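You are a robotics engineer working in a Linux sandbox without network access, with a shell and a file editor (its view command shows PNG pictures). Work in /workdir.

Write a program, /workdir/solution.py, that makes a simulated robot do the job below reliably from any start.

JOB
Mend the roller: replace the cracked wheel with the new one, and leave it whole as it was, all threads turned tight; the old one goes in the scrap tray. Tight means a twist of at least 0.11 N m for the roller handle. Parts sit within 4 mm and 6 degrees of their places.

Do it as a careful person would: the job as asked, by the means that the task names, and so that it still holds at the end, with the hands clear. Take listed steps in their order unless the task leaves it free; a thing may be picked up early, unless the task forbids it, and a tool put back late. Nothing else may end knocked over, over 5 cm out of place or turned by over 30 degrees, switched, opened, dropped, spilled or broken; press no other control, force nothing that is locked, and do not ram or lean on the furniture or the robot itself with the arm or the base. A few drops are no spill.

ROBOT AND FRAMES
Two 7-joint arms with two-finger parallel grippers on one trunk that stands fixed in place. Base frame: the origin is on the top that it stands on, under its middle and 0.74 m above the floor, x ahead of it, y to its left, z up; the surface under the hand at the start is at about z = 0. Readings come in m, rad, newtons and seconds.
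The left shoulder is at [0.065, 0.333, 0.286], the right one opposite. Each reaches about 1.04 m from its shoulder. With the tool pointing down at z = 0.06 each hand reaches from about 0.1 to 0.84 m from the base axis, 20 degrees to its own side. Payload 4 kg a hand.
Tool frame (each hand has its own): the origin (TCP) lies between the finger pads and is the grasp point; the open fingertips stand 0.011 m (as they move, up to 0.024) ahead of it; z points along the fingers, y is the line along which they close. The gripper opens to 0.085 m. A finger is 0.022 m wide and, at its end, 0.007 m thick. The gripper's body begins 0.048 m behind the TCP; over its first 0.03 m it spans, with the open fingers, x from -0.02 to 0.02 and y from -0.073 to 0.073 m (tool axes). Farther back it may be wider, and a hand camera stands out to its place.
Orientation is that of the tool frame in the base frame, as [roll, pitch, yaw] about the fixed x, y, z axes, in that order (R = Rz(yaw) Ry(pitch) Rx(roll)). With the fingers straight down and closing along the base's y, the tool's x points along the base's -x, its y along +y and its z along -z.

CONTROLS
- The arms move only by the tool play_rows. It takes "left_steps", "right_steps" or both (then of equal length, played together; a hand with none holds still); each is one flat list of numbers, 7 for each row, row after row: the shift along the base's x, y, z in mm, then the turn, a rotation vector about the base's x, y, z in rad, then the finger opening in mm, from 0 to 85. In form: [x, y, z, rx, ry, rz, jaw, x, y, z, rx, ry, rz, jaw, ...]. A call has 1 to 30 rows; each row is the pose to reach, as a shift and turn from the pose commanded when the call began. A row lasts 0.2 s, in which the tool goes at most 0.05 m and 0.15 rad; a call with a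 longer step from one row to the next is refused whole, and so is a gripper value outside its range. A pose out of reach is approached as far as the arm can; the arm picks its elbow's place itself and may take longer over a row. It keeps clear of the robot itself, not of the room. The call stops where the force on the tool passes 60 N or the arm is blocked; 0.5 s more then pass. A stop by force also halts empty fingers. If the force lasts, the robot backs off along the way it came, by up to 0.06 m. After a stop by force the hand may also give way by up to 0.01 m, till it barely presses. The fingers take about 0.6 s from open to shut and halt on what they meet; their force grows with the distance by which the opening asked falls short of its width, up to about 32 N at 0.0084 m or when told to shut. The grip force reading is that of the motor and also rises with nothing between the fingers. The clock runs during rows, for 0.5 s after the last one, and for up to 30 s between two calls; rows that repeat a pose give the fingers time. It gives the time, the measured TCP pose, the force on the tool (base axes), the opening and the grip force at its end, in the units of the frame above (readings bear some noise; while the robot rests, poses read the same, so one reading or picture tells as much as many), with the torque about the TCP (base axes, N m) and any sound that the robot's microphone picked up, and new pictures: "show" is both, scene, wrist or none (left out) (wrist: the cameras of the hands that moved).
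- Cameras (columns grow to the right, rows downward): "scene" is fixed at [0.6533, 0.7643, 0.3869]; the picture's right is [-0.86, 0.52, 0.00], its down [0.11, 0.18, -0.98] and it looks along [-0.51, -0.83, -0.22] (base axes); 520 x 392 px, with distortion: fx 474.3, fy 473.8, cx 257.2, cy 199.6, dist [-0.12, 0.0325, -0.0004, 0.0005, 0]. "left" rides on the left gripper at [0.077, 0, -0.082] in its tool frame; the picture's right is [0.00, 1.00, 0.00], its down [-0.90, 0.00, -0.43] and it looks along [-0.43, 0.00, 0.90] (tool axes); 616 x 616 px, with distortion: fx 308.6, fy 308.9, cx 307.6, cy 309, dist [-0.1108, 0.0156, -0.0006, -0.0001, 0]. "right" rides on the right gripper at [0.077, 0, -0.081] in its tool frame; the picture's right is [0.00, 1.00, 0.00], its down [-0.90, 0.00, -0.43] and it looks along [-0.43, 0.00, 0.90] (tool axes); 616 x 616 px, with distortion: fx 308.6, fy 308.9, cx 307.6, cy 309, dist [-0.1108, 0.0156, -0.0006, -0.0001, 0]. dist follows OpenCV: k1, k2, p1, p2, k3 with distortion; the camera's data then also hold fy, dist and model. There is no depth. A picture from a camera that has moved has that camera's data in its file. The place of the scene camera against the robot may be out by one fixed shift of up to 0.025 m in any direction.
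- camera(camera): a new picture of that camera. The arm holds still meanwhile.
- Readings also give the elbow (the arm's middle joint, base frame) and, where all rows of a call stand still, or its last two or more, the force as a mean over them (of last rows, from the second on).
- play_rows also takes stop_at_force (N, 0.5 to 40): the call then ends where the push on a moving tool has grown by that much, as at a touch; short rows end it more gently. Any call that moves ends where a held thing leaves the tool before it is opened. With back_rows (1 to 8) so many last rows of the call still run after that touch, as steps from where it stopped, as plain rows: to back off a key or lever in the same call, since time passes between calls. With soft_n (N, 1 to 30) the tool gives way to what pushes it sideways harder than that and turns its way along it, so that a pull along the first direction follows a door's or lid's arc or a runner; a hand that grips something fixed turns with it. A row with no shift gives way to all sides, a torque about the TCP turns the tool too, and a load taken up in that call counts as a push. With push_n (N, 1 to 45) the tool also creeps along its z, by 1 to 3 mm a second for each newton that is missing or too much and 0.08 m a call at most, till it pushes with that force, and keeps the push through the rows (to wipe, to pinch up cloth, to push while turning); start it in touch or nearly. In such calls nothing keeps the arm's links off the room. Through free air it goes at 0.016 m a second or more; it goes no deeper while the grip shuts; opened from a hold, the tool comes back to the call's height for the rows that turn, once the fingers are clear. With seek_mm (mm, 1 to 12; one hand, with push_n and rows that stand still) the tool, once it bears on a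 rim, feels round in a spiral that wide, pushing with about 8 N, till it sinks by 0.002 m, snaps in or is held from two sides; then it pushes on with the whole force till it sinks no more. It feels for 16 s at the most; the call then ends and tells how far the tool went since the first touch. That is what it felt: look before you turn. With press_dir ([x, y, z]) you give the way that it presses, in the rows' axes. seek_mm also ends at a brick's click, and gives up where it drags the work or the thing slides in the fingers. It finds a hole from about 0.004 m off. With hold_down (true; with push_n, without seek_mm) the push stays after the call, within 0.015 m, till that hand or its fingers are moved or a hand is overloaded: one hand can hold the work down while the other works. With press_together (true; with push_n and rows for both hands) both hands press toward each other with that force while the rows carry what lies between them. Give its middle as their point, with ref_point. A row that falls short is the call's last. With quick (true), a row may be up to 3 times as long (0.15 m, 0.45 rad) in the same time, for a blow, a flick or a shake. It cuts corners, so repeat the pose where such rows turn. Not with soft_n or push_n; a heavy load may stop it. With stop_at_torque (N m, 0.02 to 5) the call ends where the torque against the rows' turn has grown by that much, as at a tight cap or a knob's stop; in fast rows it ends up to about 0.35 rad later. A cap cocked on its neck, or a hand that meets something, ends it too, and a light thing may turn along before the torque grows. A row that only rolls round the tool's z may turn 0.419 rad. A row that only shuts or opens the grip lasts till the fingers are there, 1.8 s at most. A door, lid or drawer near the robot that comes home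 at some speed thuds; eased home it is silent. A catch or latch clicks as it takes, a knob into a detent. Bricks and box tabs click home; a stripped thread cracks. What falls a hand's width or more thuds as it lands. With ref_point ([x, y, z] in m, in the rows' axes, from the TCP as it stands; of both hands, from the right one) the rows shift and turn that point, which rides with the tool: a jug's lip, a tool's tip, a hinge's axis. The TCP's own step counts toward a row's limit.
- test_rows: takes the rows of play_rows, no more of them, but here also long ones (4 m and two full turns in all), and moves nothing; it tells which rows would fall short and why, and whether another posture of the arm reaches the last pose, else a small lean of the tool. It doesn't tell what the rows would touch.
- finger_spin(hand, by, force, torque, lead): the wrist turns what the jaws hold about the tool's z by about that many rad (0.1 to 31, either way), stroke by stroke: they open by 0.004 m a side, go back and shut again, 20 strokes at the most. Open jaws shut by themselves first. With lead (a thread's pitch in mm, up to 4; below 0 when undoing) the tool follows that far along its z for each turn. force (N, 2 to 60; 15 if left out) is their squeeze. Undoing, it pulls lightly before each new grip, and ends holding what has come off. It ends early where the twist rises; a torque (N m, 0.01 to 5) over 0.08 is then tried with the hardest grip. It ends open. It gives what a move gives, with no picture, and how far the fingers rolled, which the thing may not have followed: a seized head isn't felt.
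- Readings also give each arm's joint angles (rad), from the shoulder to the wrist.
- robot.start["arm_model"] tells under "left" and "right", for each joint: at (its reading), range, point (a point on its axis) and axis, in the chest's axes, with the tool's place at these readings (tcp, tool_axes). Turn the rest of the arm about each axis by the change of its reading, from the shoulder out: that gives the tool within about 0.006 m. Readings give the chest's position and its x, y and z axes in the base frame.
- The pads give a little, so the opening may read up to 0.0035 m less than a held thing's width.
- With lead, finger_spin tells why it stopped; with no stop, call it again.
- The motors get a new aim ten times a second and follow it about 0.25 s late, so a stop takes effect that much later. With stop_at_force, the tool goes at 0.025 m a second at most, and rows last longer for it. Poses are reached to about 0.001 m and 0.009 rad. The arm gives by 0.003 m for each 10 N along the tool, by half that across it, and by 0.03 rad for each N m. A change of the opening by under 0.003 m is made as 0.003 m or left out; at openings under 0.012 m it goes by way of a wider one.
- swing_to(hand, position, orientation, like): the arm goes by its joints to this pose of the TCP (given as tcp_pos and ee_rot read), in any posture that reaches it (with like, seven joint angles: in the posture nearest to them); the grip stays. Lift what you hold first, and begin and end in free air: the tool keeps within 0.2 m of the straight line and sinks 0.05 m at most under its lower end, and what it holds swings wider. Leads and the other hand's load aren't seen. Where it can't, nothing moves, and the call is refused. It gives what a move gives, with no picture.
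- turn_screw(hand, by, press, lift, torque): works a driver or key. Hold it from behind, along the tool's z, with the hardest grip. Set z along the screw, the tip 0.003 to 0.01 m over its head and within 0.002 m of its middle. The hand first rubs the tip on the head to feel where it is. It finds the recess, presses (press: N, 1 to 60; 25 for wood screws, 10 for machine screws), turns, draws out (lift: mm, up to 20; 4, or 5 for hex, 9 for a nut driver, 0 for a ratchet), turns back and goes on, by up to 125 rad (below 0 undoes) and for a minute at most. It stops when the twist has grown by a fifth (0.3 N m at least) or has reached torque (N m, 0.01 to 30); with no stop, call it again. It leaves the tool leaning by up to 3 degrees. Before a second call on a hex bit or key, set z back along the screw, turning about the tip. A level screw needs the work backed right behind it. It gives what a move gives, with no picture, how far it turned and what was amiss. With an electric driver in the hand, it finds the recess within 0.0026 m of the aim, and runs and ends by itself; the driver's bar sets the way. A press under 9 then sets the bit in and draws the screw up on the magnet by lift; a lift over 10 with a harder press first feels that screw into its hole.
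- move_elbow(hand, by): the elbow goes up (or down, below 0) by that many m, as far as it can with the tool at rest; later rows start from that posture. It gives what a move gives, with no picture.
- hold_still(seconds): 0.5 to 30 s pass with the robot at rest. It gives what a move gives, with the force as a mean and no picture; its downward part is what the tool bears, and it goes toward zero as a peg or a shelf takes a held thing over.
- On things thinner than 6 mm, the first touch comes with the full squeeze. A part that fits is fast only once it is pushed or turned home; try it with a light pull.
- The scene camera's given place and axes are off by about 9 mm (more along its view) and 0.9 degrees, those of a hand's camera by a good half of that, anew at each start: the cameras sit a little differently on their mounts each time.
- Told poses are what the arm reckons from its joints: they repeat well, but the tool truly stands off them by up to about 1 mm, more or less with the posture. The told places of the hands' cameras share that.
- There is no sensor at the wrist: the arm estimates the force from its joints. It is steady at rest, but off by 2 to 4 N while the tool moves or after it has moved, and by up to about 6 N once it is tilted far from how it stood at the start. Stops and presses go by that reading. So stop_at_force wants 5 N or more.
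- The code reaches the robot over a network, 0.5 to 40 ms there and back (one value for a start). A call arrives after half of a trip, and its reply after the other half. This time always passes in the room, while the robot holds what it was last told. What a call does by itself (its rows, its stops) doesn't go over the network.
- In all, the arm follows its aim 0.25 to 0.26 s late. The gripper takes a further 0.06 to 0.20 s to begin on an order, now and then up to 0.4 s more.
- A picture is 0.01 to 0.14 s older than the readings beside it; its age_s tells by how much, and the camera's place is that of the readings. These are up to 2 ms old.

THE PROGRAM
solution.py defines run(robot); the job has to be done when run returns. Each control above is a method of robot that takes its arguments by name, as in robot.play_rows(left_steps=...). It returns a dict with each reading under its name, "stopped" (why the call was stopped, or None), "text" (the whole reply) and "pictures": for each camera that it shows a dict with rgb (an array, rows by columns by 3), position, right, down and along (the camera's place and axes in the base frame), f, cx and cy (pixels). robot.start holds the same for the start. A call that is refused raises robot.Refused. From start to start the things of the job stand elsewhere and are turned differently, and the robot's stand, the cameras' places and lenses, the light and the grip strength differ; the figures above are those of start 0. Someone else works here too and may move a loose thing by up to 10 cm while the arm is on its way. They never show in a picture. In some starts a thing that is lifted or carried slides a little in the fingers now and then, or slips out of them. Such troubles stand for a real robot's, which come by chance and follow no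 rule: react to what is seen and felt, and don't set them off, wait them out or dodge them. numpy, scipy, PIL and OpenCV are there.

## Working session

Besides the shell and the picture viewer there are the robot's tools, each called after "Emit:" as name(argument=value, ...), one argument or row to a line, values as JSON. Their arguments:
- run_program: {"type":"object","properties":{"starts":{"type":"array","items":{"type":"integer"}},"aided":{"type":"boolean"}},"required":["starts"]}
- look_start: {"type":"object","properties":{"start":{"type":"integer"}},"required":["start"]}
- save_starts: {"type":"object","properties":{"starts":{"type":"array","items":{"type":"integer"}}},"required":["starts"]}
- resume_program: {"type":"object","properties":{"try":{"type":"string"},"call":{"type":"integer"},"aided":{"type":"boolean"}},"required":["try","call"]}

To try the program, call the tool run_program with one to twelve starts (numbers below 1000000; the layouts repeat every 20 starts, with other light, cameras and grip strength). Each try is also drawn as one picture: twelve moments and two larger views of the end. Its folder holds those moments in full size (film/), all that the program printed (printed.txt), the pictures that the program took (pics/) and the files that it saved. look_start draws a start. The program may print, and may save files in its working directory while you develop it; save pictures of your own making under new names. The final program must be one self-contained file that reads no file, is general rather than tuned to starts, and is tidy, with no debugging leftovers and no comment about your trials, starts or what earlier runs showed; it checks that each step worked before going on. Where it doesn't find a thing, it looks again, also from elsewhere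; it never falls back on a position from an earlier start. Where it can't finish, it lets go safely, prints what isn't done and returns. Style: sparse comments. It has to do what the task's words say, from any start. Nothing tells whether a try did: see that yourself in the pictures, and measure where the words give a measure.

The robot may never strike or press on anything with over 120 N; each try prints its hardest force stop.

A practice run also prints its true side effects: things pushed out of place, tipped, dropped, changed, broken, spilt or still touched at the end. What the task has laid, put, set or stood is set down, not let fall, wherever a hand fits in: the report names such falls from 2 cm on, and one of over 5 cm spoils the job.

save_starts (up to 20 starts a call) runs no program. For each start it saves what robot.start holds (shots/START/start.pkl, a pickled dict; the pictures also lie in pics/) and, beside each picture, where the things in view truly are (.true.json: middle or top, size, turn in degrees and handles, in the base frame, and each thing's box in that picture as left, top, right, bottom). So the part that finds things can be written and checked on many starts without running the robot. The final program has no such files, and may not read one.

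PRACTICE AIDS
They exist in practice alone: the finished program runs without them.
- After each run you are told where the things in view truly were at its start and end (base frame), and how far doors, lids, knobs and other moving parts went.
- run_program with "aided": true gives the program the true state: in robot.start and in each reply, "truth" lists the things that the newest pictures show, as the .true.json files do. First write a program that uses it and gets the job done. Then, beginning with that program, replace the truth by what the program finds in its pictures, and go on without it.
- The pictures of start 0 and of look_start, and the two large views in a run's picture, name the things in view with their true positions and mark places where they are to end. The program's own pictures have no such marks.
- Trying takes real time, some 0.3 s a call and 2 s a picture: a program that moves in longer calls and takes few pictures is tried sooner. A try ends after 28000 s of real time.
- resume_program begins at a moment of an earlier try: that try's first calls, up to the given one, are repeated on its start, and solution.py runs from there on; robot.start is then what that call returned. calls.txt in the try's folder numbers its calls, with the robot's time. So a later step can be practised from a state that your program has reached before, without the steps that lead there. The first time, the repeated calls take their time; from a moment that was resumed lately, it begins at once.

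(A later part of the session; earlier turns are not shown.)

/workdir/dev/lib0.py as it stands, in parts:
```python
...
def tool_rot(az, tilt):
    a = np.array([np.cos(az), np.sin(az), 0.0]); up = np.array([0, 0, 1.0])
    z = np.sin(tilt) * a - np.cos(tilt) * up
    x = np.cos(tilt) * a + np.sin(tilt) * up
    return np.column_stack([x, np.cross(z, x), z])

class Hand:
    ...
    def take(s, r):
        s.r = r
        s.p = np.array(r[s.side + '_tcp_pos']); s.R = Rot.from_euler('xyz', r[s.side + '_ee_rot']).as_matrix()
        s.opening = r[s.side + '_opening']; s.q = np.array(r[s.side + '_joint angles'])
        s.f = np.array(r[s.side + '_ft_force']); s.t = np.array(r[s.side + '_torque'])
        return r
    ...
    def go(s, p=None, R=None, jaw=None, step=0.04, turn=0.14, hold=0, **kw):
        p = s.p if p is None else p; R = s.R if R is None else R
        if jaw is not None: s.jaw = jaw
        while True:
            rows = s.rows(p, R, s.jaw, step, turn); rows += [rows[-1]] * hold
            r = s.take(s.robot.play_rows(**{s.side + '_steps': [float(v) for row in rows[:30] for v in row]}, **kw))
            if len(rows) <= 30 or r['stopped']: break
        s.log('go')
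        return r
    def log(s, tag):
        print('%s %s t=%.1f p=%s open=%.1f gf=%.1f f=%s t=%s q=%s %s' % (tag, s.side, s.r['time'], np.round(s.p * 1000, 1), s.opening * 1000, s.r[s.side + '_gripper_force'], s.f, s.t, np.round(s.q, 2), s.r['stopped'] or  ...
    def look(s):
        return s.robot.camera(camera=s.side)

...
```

View /workdir/tmp/m.png

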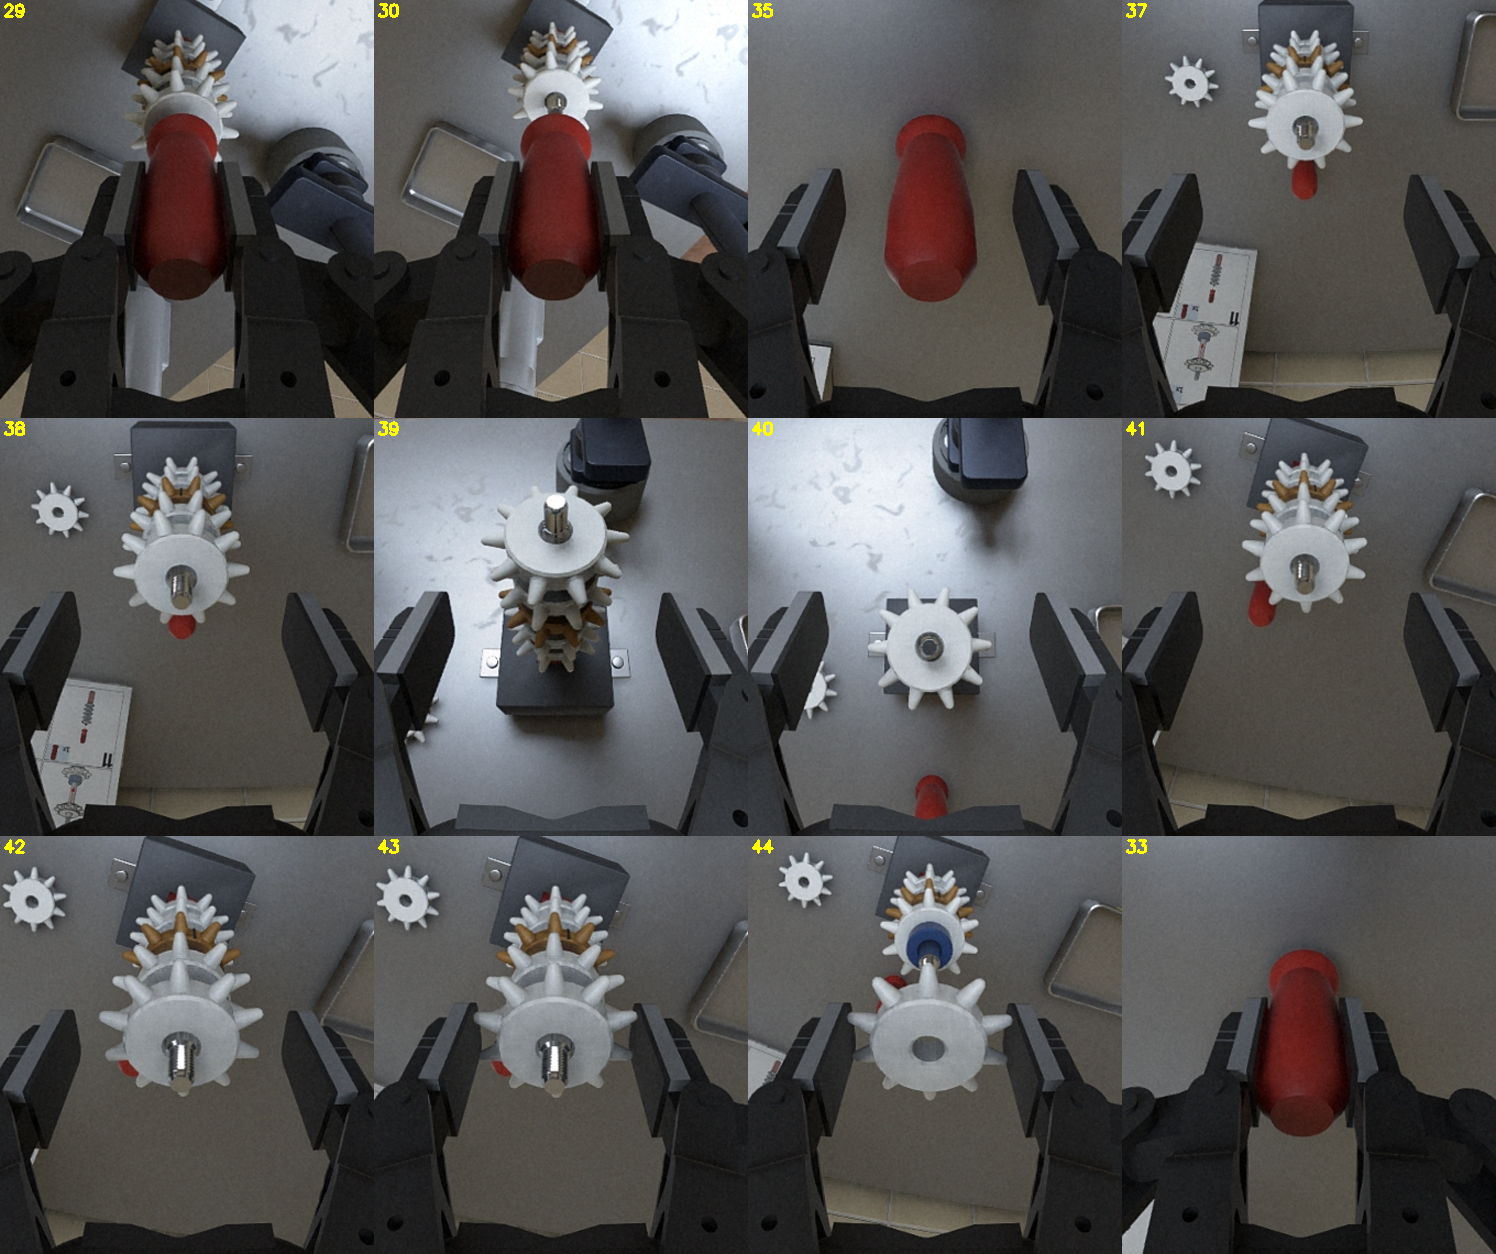

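```bash
cd /workdir && tail -3 runs/003_start3/calls.txt; cat > dev/e3.py <<'EOF'
def tr(r, zmin=0.14):
    print('   T', [(t['name'][:4], t['centre'], t['yaw'], t['tilt']) for t in r['truth'] if 'centre' in t and t['name'][:4] in ('whee','spac','crac','roll') and (t['centre'][2] > zmin or t['centre'][2] < 0.08)])
def run(robot):
    R = Hand(robot, 'right'); D = np.radians
    V = tool_rot(D(198), 0); A = np.array([0.198, -0.05, 0]); Z = np.array([0, 0, 1.0])
    R.jaw = 0
    def probe(offs, ztop, zbot):
        for o in offs:
            o = np.array([o[0], o[1], 0]) / 1000
            print('OFFSET', o * 1000)
            R.go(A + o + Z * ztop, V); R.go(A + o + Z * ztop, V, hold=1)
            r = R.go(A + o + Z * zbot, V, step=0.005, stop_at_force=6, show='wrist'); tr(r, 0.165)
            R.go(R.p * [1, 1, 0] + Z * ztop, step=0.01)
    probe([(0, 0), (0.8, 0), (0, 1.5), (-2.2, 0)], 0.236, 0.201)
    def put(xy, z, jaw, Rm=V):
        R.go([xy[0], xy[1], R.p[2]], Rm); R.go([xy[0], xy[1], z + 0.012], Rm, show='wrist')
        R.go([xy[0], xy[1], z - 0.006], Rm, step=0.005, stop_at_force=6)
        tr(R.go(jaw=jaw, hold=3, show='wrist'))
        R.go([xy[0], xy[1], 0.06], show='wrist')
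        R.go([xy[0], xy[1], 0.25])
    put((0.30, 0.07), 0.021, 68)
    R.go(A + Z * 0.25, V, jaw=36, show='wrist')
    R.go(A + Z * 0.193, V, show='wrist')
    tr(R.go(jaw=0, hold=3, show='wrist'))
    tr(R.go(A + Z * 0.26, step=0.01, show='wrist'))
    probe([(0, 0), (0.8, 0), (0, 1.5)], 0.24, 0.194)
    put((0.38, 0.05), 0.025, 36)
    R.go(A + Z * 0.25, V, jaw=68, show='wrist')
    R.go(A + Z * 0.1755, V, show='wrist')
    tr(R.go(jaw=0, hold=3, show='wrist'))
    tr(R.go(A + Z * 0.26, step=0.01, show='wrist'))
    put((0.34, -0.17), 0.021, 68)
    R.go(A + Z * 0.25, V, jaw=36, show='wrist')
    R.go(A + Z * 0.169, V, show='wrist')
    tr(R.go(jaw=0, hold=3, show='wrist'))
    tr(R.go(A + Z * 0.26, step=0.01, show='wrist'))
    put((0.14, -0.17), 0.025, 36)
    T = tool_rot(D(198), D(32)); g = A + Z * 0.1376 - T[:, 2] * 0.006
    R.go(g + Z * 0.11, T, jaw=68, show='both')
    R.go(g + Z * 0.01, T, show='both')
    R.go(g, T, step=0.005, stop_at_force=6)
    tr(R.go(jaw=0, hold=3, show='both'), 0.13)
    tr(R.go(g + Z * 0.11, step=0.01, show='wrist'), 0.13)
    put((0.218, 0.17), 0.022, 68, T)
EOF
cat dev/lib0.py dev/e3.py > solution.py
```

```text
34 205.2 s play_rows
35 206.7 s play_rows
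36 208.5 s play_rows
```

Emit:
resume_program(
  try="003_start3",
  call=36,
  aided=true,
)

```text
start 3: the program ran to its end; ended at 13116 s after 17996 calls; force stops 0; side effects: docker worn was dropped, not set down; picture: runs/004_start3/film.png
truly, at the start (base frame, m): wheel middle [0.198, -0.05, 0.09], turned -90.0 degrees; spacer middle [0.198, -0.05, 0.102], turned -90.0 degrees; wheel middle [0.198, -0.05, 0.114], turned -90.0 degrees; spacer middle [0.198, -0.05, 0.126], turned -90.0 degrees; wheel middle [0.24, -0.167, 0.006], turned 152.0 degrees; spacer middle [0.198, -0.05, 0.149], turned -90.0 degrees; wheel middle [0.198, -0.05, 0.161], turned -90.0 degrees; spacer middle [0.198, -0.05, 0.173], turned -90.0 degrees; wheel middle [0.198, -0.05, 0.185], turned -90.0 degrees; roller handle middle [0.198, -0.05, 0.229], turned -90.0 degrees; cracked wheel middle [0.198, -0.05, 0.138], turned -90.0 degrees; scrap tray top [0.218, 0.17, 0.004], turned -90.0 degrees; dough roller axle middle [0.198, -0.05, 0.107], turned -90.0 degrees; scrap tray middle [0.218, 0.17, 0.013], turned -90.0 degrees; leaflet middle [0.542, -0.335, 0.133], turned -99.0 degrees
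truly, at the end (base frame, m): wheel middle [0.198, -0.05, 0.09], turned -90.0 degrees; spacer middle [0.198, -0.05, 0.102], turned -90.0 degrees; wheel middle [0.198, -0.05, 0.114], turned -90.0 degrees; spacer middle [0.198, -0.05, 0.126], turned -90.0 degrees; wheel middle [0.24, -0.167, 0.006], turned 152.0 degrees; spacer middle [0.14, -0.167, 0.006], turned -94.0 degrees; wheel middle [0.34, -0.17, 0.006], turned -90.0 degrees; spacer middle [0.379, 0.049, 0.006], turned -90.0 degrees; wheel middle [0.301, 0.071, 0.006], turned -89.0 degrees; roller handle middle [0.33, -0.05, 0.035], turned -88.0 degrees; cracked wheel middle [0.578, 0.189, 0.006], turned -13.0 degrees; scrap tray top [0.218, 0.17, 0.004], turned -90.0 degrees; dough roller axle middle [0.198, -0.051, 0.107], turned -90.0 degrees; scrap tray middle [0.218, 0.17, 0.013], turned -90.0 degrees
t=[-0.36  0.13 -0.13] q=[ 0.1   0.96 -1.52  1.63  0.41  1.61  1.77] 
go right t=302.2 p=[200.6 -48.7 152.5] open=68.0 gf=0.0 f=[-0.5  2.6 -0.4] t=[-0.45 -0.06  0.  ] q=[ 0.12  1.09 -1.4   1.77  0.56  1.41  1.77] 
go right t=303.1 p=[201.8 -49.2 143.5] open=68.0 gf=0.1 f=[ 0.2  1.1 -0.5] t=[-0.39  0.16 -0.13] q=[ 0.12  1.1  -1.39  1.79  0.58  1.39  1.78] 
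go right t=304.9 p=[201.6 -49.6 143.3] open=54.1 gf=25.0 f=[-0.1  1.5 -0.3] t=[-0.44  0.16 -0.06] q=[ 0.11  1.1  -1.39  1.79  0.58  1.38  1.78] 
   T [('whee', [0.24, -0.167, 0.006], 152.0, 0), ('spac', [0.14, -0.167, 0.006], -94.0, 0), ('whee', [0.34, -0.17, 0.006], -90.0, 0), ('whee', [0.301, 0.071, 0.006], -89.0, 0), ('roll', [0.33, -0.05, 0.035], -88.0, 0), ('crac', [0.198, -0.051, 0.138], -90.0, 1)]
go right t=307.6 p=[201.4 -49.6 252.8] open=54.1 gf=24.4 f=[ 0.4  0.8 -0.6] t=[-0.34  0.09 -0.52] q=[ 0.08  0.96 -1.54  1.65  0.42  1.6   1.77] 
   T [('whee', [0.24, -0.167, 0.006], 152.0, 0), ('spac', [0.14, -0.167, 0.006], -94.0, 0), ('whee', [0.34, -0.17, 0.006], -90.0, 0), ('spac', [0.379, 0.049, 0.006], -90.0, 0), ('whee', [0.301, 0.071, 0.006], -89.0, 0), ('roll', [0.33, -0.05, 0.035], -88.0, 0), ('crac', [0.198, -0.051, 0.247], -90.0, 1)]
go right t=309.3 p=[212.1  95.6 253.2] open=54.1 gf=24.8 f=[ 1.3  1.4 -1.7] t=[-0.32  0.29 -0.2 ] q=[ 0.49  1.06 -1.39  1.16  0.49  1.75  1.77] 
go right t=310.0 p=[212.1  95.8 251.7] open=54.1 gf=24.8 f=[ 1.7  1.1 -1.3] t=[-0.28  0.34 -0.17] q=[ 0.49  1.07 -1.39  1.16  0.49  1.75  1.77] 
go right t=13112.3 p=[212.2  95.9 251.1] open=15.5 gf=3.4 f=[ 1.3  1.2 -2.2] t=[-0.29  0.49 -0.21] q=[ 0.49  1.07 -1.38  1.16  0.49  1.75  1.77] stopped in row 1 (right hand): the held thing left the tool; the commanded pose is now the measured one
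go right t=13114.2 p=[212.2  95.9 251. ] open=68.0 gf=0.1 f=[ 1.3  1.2 -2.2] t=[-0.3   0.49 -0.2 ] q=[ 0.49  1.07 -1.38  1.16  0.49  1.75  1.77] 
   T [('whee', [0.24, -0.167, 0.006], 152.0, 0), ('spac', [0.14, -0.167, 0.006], -94.0, 0), ('whee', [0.34, -0.17, 0.006], -90.0, 0), ('spac', [0.379, 0.049, 0.006], -90.0, 0), ('whee', [0.301, 0.071, 0.006], -89.0, 0), ('roll', [0.33, -0.05, 0.035], -88.0, 0), ('crac', [0.578, 0.189, 0.006], -13.0, 180)]
go right t=13115.0 p=[212.2  95.9 249.7] open=68.0 gf=0.1 f=[ 1.6  1.  -2.4] t=[-0.31  0.56 -0.26] q=[ 0.49  1.07 -1.38  1.16  0.49  1.75  1.77] 
go right t=13115.7 p=[212.2  96.  249.8] open=68.0 gf=0.0 f=[ 1.6  1.  -2.3] t=[-0.31  0.57 -0.26] q=[ 0.49  1.07 -1.38  1.16  0.49  1.75  1.77]
```

```bash
cd /workdir; ls runs; cat $(ls -d runs/* | tail -1)/printed.txt | sed 's/ q=\[[^]]*\]//; s/the force on the tool changed.*/FORCE/; s/go right //' ; ls $(ls -d runs/* | tail -1)/pics | grep right.png | tr '\n' ' '
```

```text
002_start3
003_start3
004_start3
OFFSET [0. 0. 0.]
t=209.7 p=[198.2 -50.1 235.6] open=54.5 gf=24.7 f=[-0.4  1.4 -0.7] t=[-0.55 -0.21 -0.01] 
t=210.6 p=[198.2 -50.1 235.6] open=54.5 gf=24.8 f=[-0.3  1.6  0. ] t=[-0.45 -0.22 -0.02] 
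t=212.5 p=[197.8 -49.7 201.2] open=54.5 gf=25.0 f=[1.  2.9 0.2] t=[-0.53 -0.04 -0.04] 
   T [('whee', [0.24, -0.167, 0.006], 152.0, 0), ('spac', [0.198, -0.05, 0.173], -89.0, 0), ('whee', [0.198, -0.05, 0.186], -88.0, 1), ('roll', [0.33, -0.05, 0.035], -88.0, 0)]
t=213.8 p=[198.1 -49.5 235.9] open=54.5 gf=24.1 f=[-0.1  1.1 -1.7] t=[-0.25 -0.03 -0.3 ] 
OFFSET [0.8 0.  0. ]
t=214.5 p=[198.3 -49.6 236. ] open=54.5 gf=24.3 f=[ 0.3  2.1 -1.5] t=[-0.38 -0.02 -0.35] 
t=215.4 p=[198.7 -50.6 236. ] open=54.5 gf=24.4 f=[ 0.1  2.4 -1. ] t=[-0.43 -0.12 -0.22] 
t=217.6 p=[198.8 -49.9 201.6] open=54.5 gf=24.3 f=[-0.3  0.6 -0.4] t=[-0.39  0.02 -0.02] 
   T [('whee', [0.24, -0.167, 0.006], 152.0, 0), ('spac', [0.199, -0.05, 0.173], -90.0, 0), ('whee', [0.199, -0.05, 0.187], -89.0, 0), ('roll', [0.33, -0.05, 0.035], -88.0, 0)]
t=218.9 p=[199.3 -50.2 235.7] open=54.5 gf=24.7 f=[ 1.   0.4 -0.7] t=[-0.07  0.15 -0.33] 
OFFSET [0.  1.5 0. ]
t=219.6 p=[198.2 -47.8 236.1] open=54.5 gf=24.8 f=[ 0.2  0.8 -1.7] t=[-0.13 -0.02 -0.22] 
t=220.5 p=[197.3 -48.6 236. ] open=54.5 gf=25.3 f=[ 0.   0.7 -1.8] t=[-0.12 -0.06 -0.3 ] 
t=222.6 p=[198.5 -48.7 201.2] open=54.5 gf=24.9 f=[ 0.5  0.7 -0.6] t=[-0.24 -0.08 -0.05] 
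   T [('whee', [0.24, -0.167, 0.006], 152.0, 0), ('spac', [0.198, -0.049, 0.173], -90.0, 0), ('whee', [0.199, -0.049, 0.186], -89.0, 0), ('roll', [0.33, -0.05, 0.035], -88.0, 0)]
t=224.0 p=[198.6 -48.7 236.3] open=54.5 gf=24.4 f=[-0.2  1.9 -0.4] t=[-0.28 -0.11 -0.32] 
OFFSET [-2.2  0.   0. ]
t=224.7 p=[196.5 -50.  235.7] open=54.5 gf=24.2 f=[-0.3  2.2 -0.7] t=[-0.35 -0.14 -0.11] 
t=225.6 p=[195.  -49.9 235.5] open=54.5 gf=24.2 f=[-0.7  0.5  0.3] t=[-0.18 -0.15 -0.2 ] 
t=227.5 p=[195.6 -49.9 201.5] open=54.5 gf=24.8 f=[ 0.3  1.  -0.3] t=[-0.49 -0.03  0.09] 
   T [('whee', [0.24, -0.167, 0.006], 152.0, 0), ('spac', [0.197, -0.05, 0.173], -91.0, 0), ('whee', [0.196, -0.05, 0.187], -89.0, 0), ('roll', [0.33, -0.05, 0.035], -88.0, 0)]
t=228.8 p=[195.6 -50.4 236. ] open=54.5 gf=24.5 f=[-0.9  1.4 -0.7] t=[-0.39 -0.09 -0.3 ] 
t=230.2 p=[300.1  70.5 235. ] open=54.5 gf=24.6 f=[ 0.8  2.  -0.8] t=[-0.37 -0.07 -0.01] 
t=231.9 p=[299.5  70.   33.7] open=54.5 gf=23.6 f=[ 0.9  1.7 -0.7] t=[-0.33  0.05 -0.11] 
t=233.4 p=[300.7  70.   20.5] open=54.5 gf=24.2 f=[1.  1.3 0.8] t=[-0.46  0.03 -0.07] stopped in row 4 (right hand): FORCE
t=235.1 p=[300.7  70.   20.5] open=68.0 gf=0.2 f=[1.  1.4 0. ] t=[-0.46  0.01 -0.09] 
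   T [('whee', [0.24, -0.167, 0.006], 152.0, 0), ('spac', [0.196, -0.05, 0.149], -90.0, 1), ('whee', [0.196, -0.05, 0.161], -90.0, 1), ('spac', [0.196, -0.05, 0.173], -91.0, 1), ('whee', [0.301, 0.071, 0.006], -89.0, 0), ('roll', [0.33, -0.05, 0.035], -88.0, 0)]
t=235.9 p=[298.9  69.9  59.9] open=68.0 gf=0.2 f=[ 0.3  1.8 -1. ] t=[-0.49 -0.15 -0.11] 
t=237.4 p=[300.6  69.4 250.9] open=68.0 gf=0.0 f=[1.1 1.6 0.3] t=[-0.39  0.13 -0.11] 
t=238.7 p=[198.  -49.8 249.2] open=36.0 gf=0.1 f=[ 1.   2.1 -0.8] t=[-0.42  0.2  -0.13] 
t=239.6 p=[198.1 -49.4 193.2] open=36.0 gf=0.1 f=[0.5 0.6 0.2] t=[-0.45 -0.03 -0.12] 
t=241.4 p=[198.1 -49.6 193.2] open=22.8 gf=24.7 f=[0.8 0.7 0.5] t=[-0.48  0.01 -0.12] 
   T [('whee', [0.24, -0.167, 0.006], 152.0, 0), ('spac', [0.197, -0.05, 0.15], -90.0, 1), ('whee', [0.197, -0.05, 0.162], -90.0, 1), ('spac', [0.196, -0.05, 0.174], -90.0, 1), ('whee', [0.301, 0.071, 0.006], -89.0, 0), ('roll', [0.33, -0.05, 0.035], -88.0, 0)]
t=243.3 p=[198.  -50.4 259.9] open=22.8 gf=25.2 f=[ 0.   3.2 -0.7] t=[-0.86 -0.09 -0.45] 
   T [('whee', [0.24, -0.167, 0.006], 152.0, 0), ('spac', [0.198, -0.05, 0.15], -90.0, 0), ('whee', [0.198, -0.05, 0.162], -90.0, 0), ('spac', [0.196, -0.051, 0.24], -90.0, 1), ('whee', [0.301, 0.071, 0.006], -89.0, 0), ('roll', [0.33, -0.05, 0.035], -88.0, 0)]
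OFFSET [0. 0. 0.]
t=244.2 p=[197.9 -50.1 239.9] open=22.8 gf=24.7 f=[ 1.   1.  -0.2] t=[-0.38 -0.07 -0.03] 
t=245.1 p=[197.9 -50.  240. ] open=22.8 gf=25.0 f=[ 0.7  1.  -0.4] t=[-0.41 -0.05 -0.04] 
t=247.6 p=[198.6 -49.6 193.8] open=22.8 gf=25.2 f=[0.6 3.7 0.1] t=[-0.59  0.01 -0.09] 
   T [('whee', [0.24, -0.167, 0.006], 152.0, 0), ('spac', [0.197, -0.05, 0.174], -90.0, 1), ('whee', [0.301, 0.071, 0.006], -89.0, 0), ('roll', [0.33, -0.05, 0.035], -88.0, 0)]
t=249.2 p=[198.1 -49.9 240.2] open=22.8 gf=25.0 f=[ 0.7 -0.3 -0.3] t=[-0.04  0.08 -0.43] 
OFFSET [0.8 0.  0. ]
t=249.9 p=[199.  -49.1 239.8] open=22.8 gf=25.2 f=[-0.5  0.   0.5] t=[-0.11 -0.03 -0.37] 
t=250.8 p=[198.6 -50.5 240. ] open=22.8 gf=24.8 f=[0.1 0.7 0.5] t=[-0.18  0.09 -0.25] 
t=253.3 p=[199.1 -50.1 194.1] open=22.8 gf=25.1 f=[0.4 1.  1. ] t=[-0.26  0.19 -0.02] 
   T [('whee', [0.24, -0.167, 0.006], 152.0, 0), ('spac', [0.197, -0.051, 0.175], -90.0, 1), ('whee', [0.301, 0.071, 0.006], -89.0, 0), ('roll', [0.33, -0.05, 0.035], -88.0, 0)]
t=254.8 p=[198.5 -50.4 240. ] open=22.8 gf=24.7 f=[-0.5  2.2 -1.4] t=[-0.17  0.03 -0.22] 
OFFSET [0.  1.5 0. ]
t=255.6 p=[198.1 -48.1 240.1] open=22.8 gf=24.8 f=[-0.6  1.7 -0.1] t=[-0.12  0.05 -0.15] 
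t=256.5 p=[198.2 -48.1 240.1] open=22.8 gf=24.6 f=[-0.6  1.8 -0.1] t=[-0.13  0.05 -0.15] 
t=259.0 p=[198.4 -49.2 194. ] open=22.8 gf=24.6 f=[ 1.3  1.6 -0.5] t=[-0.31  0.17  0.05] 
   T [('whee', [0.24, -0.167, 0.006], 152.0, 0), ('spac', [0.197, -0.05, 0.174], -90.0, 1), ('whee', [0.301, 0.071, 0.006], -89.0, 0), ('roll', [0.33, -0.05, 0.035], -88.0, 0)]
t=260.5 p=[197.9 -49.2 240.2] open=22.8 gf=24.5 f=[ 0.9  1.6 -1.5] t=[-0.47 -0.02 -0.48] 
t=262.4 p=[380.5  49.7 239.2] open=22.8 gf=25.0 f=[-0.5  0.9 -1.7] t=[-0.56  0.1  -0.29] 
t=264.3 p=[379.1  50.4  37.6] open=22.8 gf=24.7 f=[-1.2  2.1 -0.5] t=[-0.39 -0.25 -0.26] 
t=265.7 p=[379.9  50.1  25.6] open=22.8 gf=24.9 f=[ 1.1  2.4 -0.3] t=[-0.49  0.07  0.  ] stopped in row 4 (right hand): FORCE
t=267.4 p=[380.4  50.2  25.7] open=36.0 gf=0.1 f=[ 0.9  1.9 -1.4] t=[-0.44  0.02  0.07] 
   T [('whee', [0.24, -0.167, 0.006], 152.0, 0), ('spac', [0.198, -0.05, 0.15], -90.0, 0), ('whee', [0.198, -0.05, 0.162], -90.0, 0), ('spac', [0.379, 0.049, 0.006], -90.0, 0), ('whee', [0.301, 0.071, 0.006], -89.0, 0), ('roll', [0.33, -0.05, 0.035], -88.0, 0)]
t=268.2 p=[380.1  49.8  60.8] open=36.0 gf=0.0 f=[-0.1  0.3  0.1] t=[-0.37 -0.15 -0.31] 
t=269.7 p=[379.6  50.2 250.3] open=36.0 gf=0.0 f=[-0.1  1.7 -0.9] t=[-0.42 -0.3  -0.23] 
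t=271.6 p=[198.1 -50.  248.7] open=68.0 gf=0.1 f=[ 1.1  1.3 -0.4] t=[-0.31  0.12 -0.12] 
t=272.5 p=[198.1 -50.7 175.2] open=68.0 gf=0.1 f=[ 0.1  1.  -0.6] t=[-0.33  0.05 -0.02] 
t=274.0 p=[197.6 -50.3 175.5] open=54.1 gf=24.3 f=[-1.   1.5 -0.3] t=[-0.43 -0.17 -0.06] 
   T [('whee', [0.24, -0.167, 0.006], 152.0, 0), ('spac', [0.198, -0.05, 0.15], -90.0, 0), ('whee', [0.198, -0.05, 0.162], -90.0, 1), ('spac', [0.379, 0.049, 0.006], -90.0, 0), ('whee', [0.301, 0.071, 0.006], -89.0, 0), ('roll', [0.33, -0.05, 0.035], -88.0, 0)]
t=276.4 p=[198.9 -49.6 260.6] open=54.1 gf=24.2 f=[ 0.9  1.7 -0.3] t=[-0.37  0.07 -0.05] 
   T [('whee', [0.24, -0.167, 0.006], 152.0, 0), ('spac', [0.198, -0.05, 0.15], -90.0, 0), ('whee', [0.2, -0.05, 0.248], -90.0, 4), ('spac', [0.379, 0.049, 0.006], -90.0, 0), ('whee', [0.301, 0.071, 0.006], -89.0, 0), ('roll', [0.33, -0.05, 0.035], -88.0, 0)]
t=277.9 p=[ 340.2 -170.2  259.8] open=54.1 gf=24.1 f=[-0.1  1.1 -1.7] t=[-0.22  0.   -0.12] 
t=279.6 p=[ 339.6 -169.7   33.2] open=54.1 gf=24.4 f=[0.9 1.7 0.4] t=[-0.3   0.   -0.03] 
t=281.1 p=[ 340.1 -170.5   20.4] open=54.1 gf=24.8 f=[0.7 1.3 0.7] t=[-0.41  0.01  0.17] stopped in row 4 (right hand): FORCE
t=282.6 p=[ 340.1 -170.5   20.4] open=68.0 gf=0.1 f=[ 0.9  1.4 -0.3] t=[-0.43 -0.01  0.15] 
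   T [('whee', [0.24, -0.167, 0.006], 152.0, 0), ('spac', [0.198, -0.05, 0.15], -90.0, 0), ('whee', [0.34, -0.17, 0.006], -90.0, 0), ('spac', [0.379, 0.049, 0.006], -90.0, 0), ('whee', [0.301, 0.071, 0.006], -89.0, 0), ('roll', [0.33, -0.05, 0.035], -88.0, 0)]
t=283.5 p=[ 339.  -169.3   60.3] open=68.0 gf=0.2 f=[ 0.8  1.9 -1. ] t=[-0.32  0.1  -0.33] 
t=285.1 p=[ 340.9 -170.1  250.2] open=68.0 gf=0.1 f=[ 0.5  1.7 -1.3] t=[-0.43  0.08 -0.37] 
t=286.7 p=[197.6 -50.1 249.5] open=36.0 gf=0.0 f=[-0.1  1.4 -1.3] t=[-0.3  -0.13 -0.41] 
t=288.0 p=[198.1 -49.9 169.1] open=36.0 gf=0.1 f=[-0.8  1.5  0.9] t=[-0.21 -0.2  -0.19] 
t=289.5 p=[198.1 -50.  169. ] open=22.8 gf=24.4 f=[-1.6  1.7  0.7] t=[-0.23 -0.32 -0.2 ] 
   T [('whee', [0.24, -0.167, 0.006], 152.0, 0), ('spac', [0.198, -0.05, 0.15], -90.0, 0), ('whee', [0.34, -0.17, 0.006], -90.0, 0), ('spac', [0.379, 0.049, 0.006], -90.0, 0), ('whee', [0.301, 0.071, 0.006], -89.0, 0), ('roll', [0.33, -0.05, 0.035], -88.0, 0)]
t=292.0 p=[198.2 -50.2 260.1] open=22.8 gf=24.4 f=[-0.6  2.1 -1.3] t=[-0.52 -0.05 -0.44] 
   T [('whee', [0.24, -0.167, 0.006], 152.0, 0), ('spac', [0.198, -0.05, 0.241], -90.0, 0), ('whee', [0.34, -0.17, 0.006], -90.0, 0), ('spac', [0.379, 0.049, 0.006], -90.0, 0), ('whee', [0.301, 0.071, 0.006], -89.0, 0), ('roll', [0.33, -0.05, 0.035], -88.0, 0)]
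t=293.4 p=[ 140.9 -170.2  259.2] open=22.8 gf=24.5 f=[ 0.7  2.4 -0.7] t=[-0.42  0.01 -0.01] 
t=294.9 p=[ 139.9 -168.9  125.5] open=22.8 gf=25.2 f=[ 1.3  1.2 -1. ] t=[-0.3   0.2  -0.15] 
t=295.8 p=[ 140.5 -167.1  121.6] open=22.8 gf=24.9 f=[ 0.7  0.5 -0.6] t=[-0.18  0.02 -0.07] 
t=297.3 p=[ 140.5 -167.1  121.6] open=36.0 gf=0.1 f=[ 0.7  0.5 -0.6] t=[-0.17  0.01 -0.06] 
   T [('whee', [0.24, -0.167, 0.006], 152.0, 0), ('spac', [0.14, -0.167, 0.006], -94.0, 0), ('whee', [0.34, -0.17, 0.006], -90.0, 0), ('spac', [0.379, 0.049, 0.006], -90.0, 0), ('whee', [0.301, 0.071, 0.006], -89.0, 0), ('roll', [0.33, -0.05, 0.035], -88.0, 0)]
t=298.4 p=[ 141.2 -166.6  119.4] open=36.0 gf=0.1 f=[ 1.3  0.4 -1.4] t=[-0.18  0.03 -0.07] 
t=299.7 p=[ 139.6 -170.1  250.1] open=36.0 gf=0.1 f=[ 0.5  0.2 -0.7] t=[-0.3  -0.12 -0.26] 
t=301.1 p=[201.  -48.3 252.5] open=68.0 gf=0.0 f=[ 1.   1.3 -0.7] t=[-0.36  0.13 -0.13] 
t=302.2 p=[200.6 -48.7 152.5] open=68.0 gf=0.0 f=[-0.5  2.6 -0.4] t=[-0.45 -0.06  0.  ] 
t=303.1 p=[201.8 -49.2 143.5] open=68.0 gf=0.1 f=[ 0.2  1.1 -0.5] t=[-0.39  0.16 -0.13] 
t=304.9 p=[201.6 -49.6 143.3] open=54.1 gf=25.0 f=[-0.1  1.5 -0.3] t=[-0.44  0.16 -0.06] 
   T [('whee', [0.24, -0.167, 0.006], 152.0, 0), ('spac', [0.14, -0.167, 0.006], -94.0, 0), ('whee', [0.34, -0.17, 0.006], -90.0, 0), ('whee', [0.301, 0.071, 0.006], -89.0, 0), ('roll', [0.33, -0.05, 0.035], -88.0, 0), ('crac', [0.198, -0.051, 0.138], -90.0, 1)]
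t=307.6 p=[201.4 -49.6 252.8] open=54.1 gf=24.4 f=[ 0.4  0.8 -0.6] t=[-0.34  0.09 -0.52] 
   T [('whee', [0.24, -0.167, 0.006], 152.0, 0), ('spac', [0.14, -0.167, 0.006], -94.0, 0), ('whee', [0.34, -0.17, 0.006], -90.0, 0), ('spac', [0.379, 0.049, 0.006], -90.0, 0), ('whee', [0.301, 0.071, 0.006], -89.0, 0), ('roll', [0.33, -0.05, 0.035], -88.0, 0), ('crac', [0.198, -0.051, 0.247], -90.0, 1)]
t=309.3 p=[212.1  95.6 253.2] open=54.1 gf=24.8 f=[ 1.3  1.4 -1.7] t=[-0.32  0.29 -0.2 ] 
t=310.0 p=[212.1  95.8 251.7] open=54.1 gf=24.8 f=[ 1.7  1.1 -1.3] t=[-0.28  0.34 -0.17] 
t=13112.3 p=[212.2  95.9 251.1] open=15.5 gf=3.4 f=[ 1.3  1.2 -2.2] t=[-0.29  0.49 -0.21] stopped in row 1 (right hand): the held thing left the tool; the commanded pose is now the measured one
t=13114.2 p=[212.2  95.9 251. ] open=68.0 gf=0.1 f=[ 1.3  1.2 -2.2] t=[-0.3   0.49 -0.2 ] 
   T [('whee', [0.24, -0.167, 0.006], 152.0, 0), ('spac', [0.14, -0.167, 0.006], -94.0, 0), ('whee', [0.34, -0.17, 0.006], -90.0, 0), ('spac', [0.379, 0.049, 0.006], -90.0, 0), ('whee', [0.301, 0.071, 0.006], -89.0, 0), ('roll', [0.33, -0.05, 0.035], -88.0, 0), ('crac', [0.578, 0.189, 0.006], -13.0, 180)]
t=13115.0 p=[212.2  95.9 249.7] open=68.0 gf=0.1 f=[ 1.6  1.  -2.4] t=[-0.31  0.56 -0.26] 
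t=13115.7 p=[212.2  96.  249.8] open=68.0 gf=0.0 f=[ 1.6  1.  -2.3] t=[-0.31  0.57 -0.26] 
048_right.png 051_right.png 055_right.png 060_right.png 064_right.png 067_right.png 070_right.png 071_right.png 073_right.png 074_right.png 075_right.png 076_right.png 080_right.png 084_right.png 088_right.png 092_right.png 094_right.png 095_right.png 097_right.png 098_right.png 099_right.png 101_right.png 103_right.png 105_right.png 106_right.png 108_right.png 109_right.png 110_right.png 112_right.png 114_right.png 116_right.png 117_right.png 119_right.png 120_right.png 122_right.png 123_right.png 125_right.png 18120_right.png 18121_right.png 
```

```bash
cd /workdir && python3 - <<'EOF'
s=open('dev/lib0.py').read()
s=s.replace("        while True:\n","        for _ in range(3):\n")
open('dev/lib0.py','w').write(s)
EOF
cat > dev/e4.py <<'EOF'
def tr(r, names=('roller handle','dough roller axle')):
    print('   T', [(t['name'][:4], t['centre'], t['yaw'], t['tilt']) for t in r['truth'] if 'centre' in t and t['name'] in names and (t['name'] != 'wheel' or t['centre'][2] > 0.17)])
def brief(r):
    print('   ', [l for l in r['text'].split('\n') if not l.startswith(('left', 'right', 'chest', 'time'))], r['stopped'])
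def run(robot):
    R = Hand(robot, 'right'); D = np.radians
    V = tool_rot(D(198), 0); A = np.array([0.198, -0.05, 0]); Z = np.array([0, 0, 1.0])
    R.jaw = 0
    def test(pts):
        st = []
        for p, M in pts: st += list((np.array(p) - R.p) * 1000) + list(Rot.from_matrix(M @ R.R.T).as_rotvec()) + [50]
        r = robot.test_rows(right_steps=[float(v) for v in st]); print('TEST', {k: v for k, v in r.items() if k != 'truth'})
    test([([0.3, 0, 0.25], V), ([0.3, 0, 0.03], V)])
    test([([0.14, -0.17, 0.25], V), ([0.14, -0.17, 0.03], V), ([0.3, 0, 0.25], V)])
    test([([0.218, 0.17, 0.25], tool_rot(D(198), D(32))), ([0.218, 0.17, 0.03], tool_rot(D(198), D(32)))])
    test([([0.732, -0.018, 0.25], V), ([0.732, -0.018, 0.02], V)])
    test([([0.081, -0.083, 0.25], V), ([0.081, -0.083, 0.02], V)])
    R.go(A + Z * 0.236, V); R.go(A + Z * 0.200, V, step=0.005, stop_at_force=6); R.go(jaw=66, hold=2)
    for az, z in ((198, 0.2), (189, 0.2), (180, 0.2), (198, 0.205), (198, 0.2075), (198, 0.2095)):
        print('GRIP', az, z)
        R.go(A + Z * z, tool_rot(D(az), 0)); tr(R.go(jaw=30, hold=3, show='wrist'), ['wheel']); R.go(jaw=66, hold=2)
    V = tool_rot(D(180), 0)
    R.go(A + Z * 0.25, V); R.go([0.33, -0.05, 0.25], V, jaw=45); R.go([0.33, -0.05, 0.056], V, show='wrist')
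    tr(R.go(jaw=0, hold=3, show='wrist'))
    R.go([0.33, -0.05, 0.275], V); tr(R.go(A + Z * 0.275, V, show='wrist'))
    for o in ((3.5, 0), (0, 2.5), (1.5, 0), (0, 0)):
        o = np.array([o[0], o[1], 0]) / 1000; print('OFFSET', o * 1000)
        R.go(A + o + Z * 0.268, V)
        tr(R.go(A + o + Z * 0.25, V, step=0.003, stop_at_force=6, show='wrist'))
        if o.any(): R.go(R.p * [1, 1, 0] + Z * 0.268, step=0.01)
    for k in range(4):
        r = R.take(robot.finger_spin(hand='right', by=12.6, force=20, lead=1.25, torque=0.18)); R.log('spin'); brief(r)
        tr(R.look())
        if r['stopped']: break
        R.go([0.198, -0.05, R.p[2]], V, jaw=45)
    R.go([0.198, -0.05, 0.25], V, jaw=45); R.go(jaw=0, hold=3)
    for k in range(12):
        r = R.go(R=tool_rot(D(180 - 3 * (k + 1)), 0), hold=2); brief(r)
        if k % 3 == 2: tr(R.look())
EOF
cat dev/lib0.py dev/e4.py > solution.py
```

```text
(no output)
```

Emit:
resume_program(
  try="003_start3",
  call=36,
  aided=true,
)

```text
start 3: the program ran to its end; ended at 418 s after 69 calls; force stops 0; side effects: docker handle is still touched; picture: runs/005_start3/film.png
truly, at the start (base frame, m): wheel middle [0.198, -0.05, 0.09], turned -90.0 degrees; spacer middle [0.198, -0.05, 0.102], turned -90.0 degrees; wheel middle [0.198, -0.05, 0.114], turned -90.0 degrees; spacer middle [0.198, -0.05, 0.126], turned -90.0 degrees; wheel middle [0.24, -0.167, 0.006], turned 152.0 degrees; spacer middle [0.198, -0.05, 0.149], turned -90.0 degrees; wheel middle [0.198, -0.05, 0.161], turned -90.0 degrees; spacer middle [0.198, -0.05, 0.173], turned -90.0 degrees; wheel middle [0.198, -0.05, 0.185], turned -90.0 degrees; roller handle middle [0.198, -0.05, 0.229], turned -90.0 degrees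; cracked wheel middle [0.198, -0.05, 0.138], turned -90.0 degrees; scrap tray top [0.218, 0.17, 0.004], turned -90.0 degrees; dough roller axle middle [0.198, -0.05, 0.107], turned -90.0 degrees; scrap tray middle [0.218, 0.17, 0.013], turned -90.0 degrees; leaflet middle [0.542, -0.335, 0.133], turned -99.0 degrees
truly, at the end (base frame, m): wheel middle [0.198, -0.05, 0.09], turned -88.0 degrees; spacer middle [0.198, -0.05, 0.102], turned -88.0 degrees; wheel middle [0.198, -0.05, 0.114], turned -88.0 degrees; spacer middle [0.198, -0.05, 0.126], turned -88.0 degrees; wheel middle [0.24, -0.167, 0.006], turned 152.0 degrees; spacer middle [0.198, -0.05, 0.149], turned -88.0 degrees; wheel middle [0.198, -0.05, 0.161], turned -88.0 degrees; spacer middle [0.198, -0.05, 0.173], turned -88.0 degrees; wheel middle [0.198, -0.05, 0.185], turned -88.0 degrees; roller handle middle [0.198, -0.05, 0.229], turned -82.0 degrees; cracked wheel middle [0.198, -0.05, 0.138], turned -88.0 degrees; scrap tray top [0.218, 0.17, 0.004], turned -90.0 degrees; dough roller axle middle [0.198, -0.05, 0.107], turned -89.0 degrees; scrap tray middle [0.218, 0.17, 0.013], turned -90.0 degrees
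 open=44.9 gf=0.0 f=[ 0.5  2.2 -0.9] t=[-0.56 -0.09 -0.07] q=[ 2.24  0.78  1.96  2.   -0.71  1.51 -3.06] 
go right t=409.8 p=[198.1 -50.3 250.2] open=26.7 gf=25.0 f=[ 0.4  1.8 -0.1] t=[-0.5  -0.11 -0.07] q=[ 2.23  0.78  1.95  2.   -0.7   1.52 -3.06] 
go right t=410.5 p=[198.1 -50.3 250.2] open=26.7 gf=24.6 f=[ 0.5  1.9 -0.2] t=[-0.49 -0.1  -0.07] q=[ 2.23  0.78  1.95  2.   -0.7   1.52 -3.06] 
    [] None
go right t=411.2 p=[198.1 -50.3 250.2] open=26.7 gf=25.0 f=[ 0.4  1.9 -0.2] t=[-0.49 -0.11 -0.06] q=[ 2.23  0.78  1.95  2.   -0.7   1.52 -3.06] 
    [] None
go right t=411.9 p=[198.1 -50.3 250.2] open=26.7 gf=24.8 f=[ 0.4  1.8 -0.1] t=[-0.5  -0.13 -0.06] q=[ 2.23  0.78  1.95  2.   -0.7   1.52 -3.06] 
    [] None
   T [('roll', [0.198, -0.05, 0.229], -82.0, 0), ('doug', [0.198, -0.05, 0.107], -89.0, 0)]
go right t=412.7 p=[198.1 -50.3 250.2] open=26.7 gf=24.9 f=[ 0.5  1.8 -0.5] t=[-0.51 -0.11 -0.06] q=[ 2.23  0.78  1.95  2.   -0.7   1.52 -3.06] 
    [] None
go right t=413.4 p=[198.1 -50.3 250.2] open=26.7 gf=25.0 f=[ 0.5  1.9 -0.6] t=[-0.5  -0.12 -0.07] q=[ 2.23  0.78  1.95  2.   -0.7   1.52 -3.06] 
    [] None
go right t=414.1 p=[198.1 -50.3 250.2] open=26.7 gf=24.8 f=[ 0.5  1.8 -0.5] t=[-0.5  -0.12 -0.07] q=[ 2.23  0.78  1.95  2.   -0.7   1.52 -3.06] 
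    [] None
   T [('roll', [0.198, -0.05, 0.229], -82.0, 0), ('doug', [0.198, -0.05, 0.107], -89.0, 0)]
go right t=414.9 p=[198.1 -50.3 250.2] open=26.7 gf=24.8 f=[ 0.5  1.8 -0.5] t=[-0.5  -0.13 -0.06] q=[ 2.23  0.78  1.95  2.   -0.7   1.52 -3.06] 
    [] None
go right t=415.6 p=[198.1 -50.3 250.2] open=26.7 gf=24.6 f=[ 0.4  1.8 -0.3] t=[-0.49 -0.12 -0.07] q=[ 2.23  0.78  1.95  2.   -0.7   1.52 -3.06] 
    [] None
go right t=416.3 p=[198.1 -50.3 250.2] open=26.7 gf=25.0 f=[0.4 1.8 0. ] t=[-0.5  -0.12 -0.07] q=[ 2.23  0.78  1.95  2.   -0.7   1.52 -3.06] 
    [] None
   T [('roll', [0.198, -0.05, 0.229], -82.0, 0), ('doug', [0.198, -0.05, 0.107], -89.0, 0)]
go right t=417.1 p=[198.1 -50.3 250.2] open=26.7 gf=24.9 f=[ 0.4  1.8 -0.3] t=[-0.5  -0.13 -0.07] q=[ 2.23  0.78  1.95  2.   -0.7   1.52 -3.06] 
    [] None
go right t=417.8 p=[198.1 -50.3 250.2] open=26.7 gf=24.2 f=[ 0.4  1.8 -0.5] t=[-0.49 -0.13 -0.07] q=[ 2.23  0.78  1.95  2.   -0.7   1.52 -3.06] 
    [] None
go right t=418.5 p=[198.1 -50.3 250.2] open=26.7 gf=24.6 f=[ 0.4  1.8 -0.4] t=[-0.49 -0.12 -0.06] q=[ 2.23  0.78  1.95  2.   -0.7   1.52 -3.06] 
    [] None
   T [('roll', [0.198, -0.05, 0.229], -82.0, 0), ('doug', [0.198, -0.05, 0.107], -89.0, 0)]
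```

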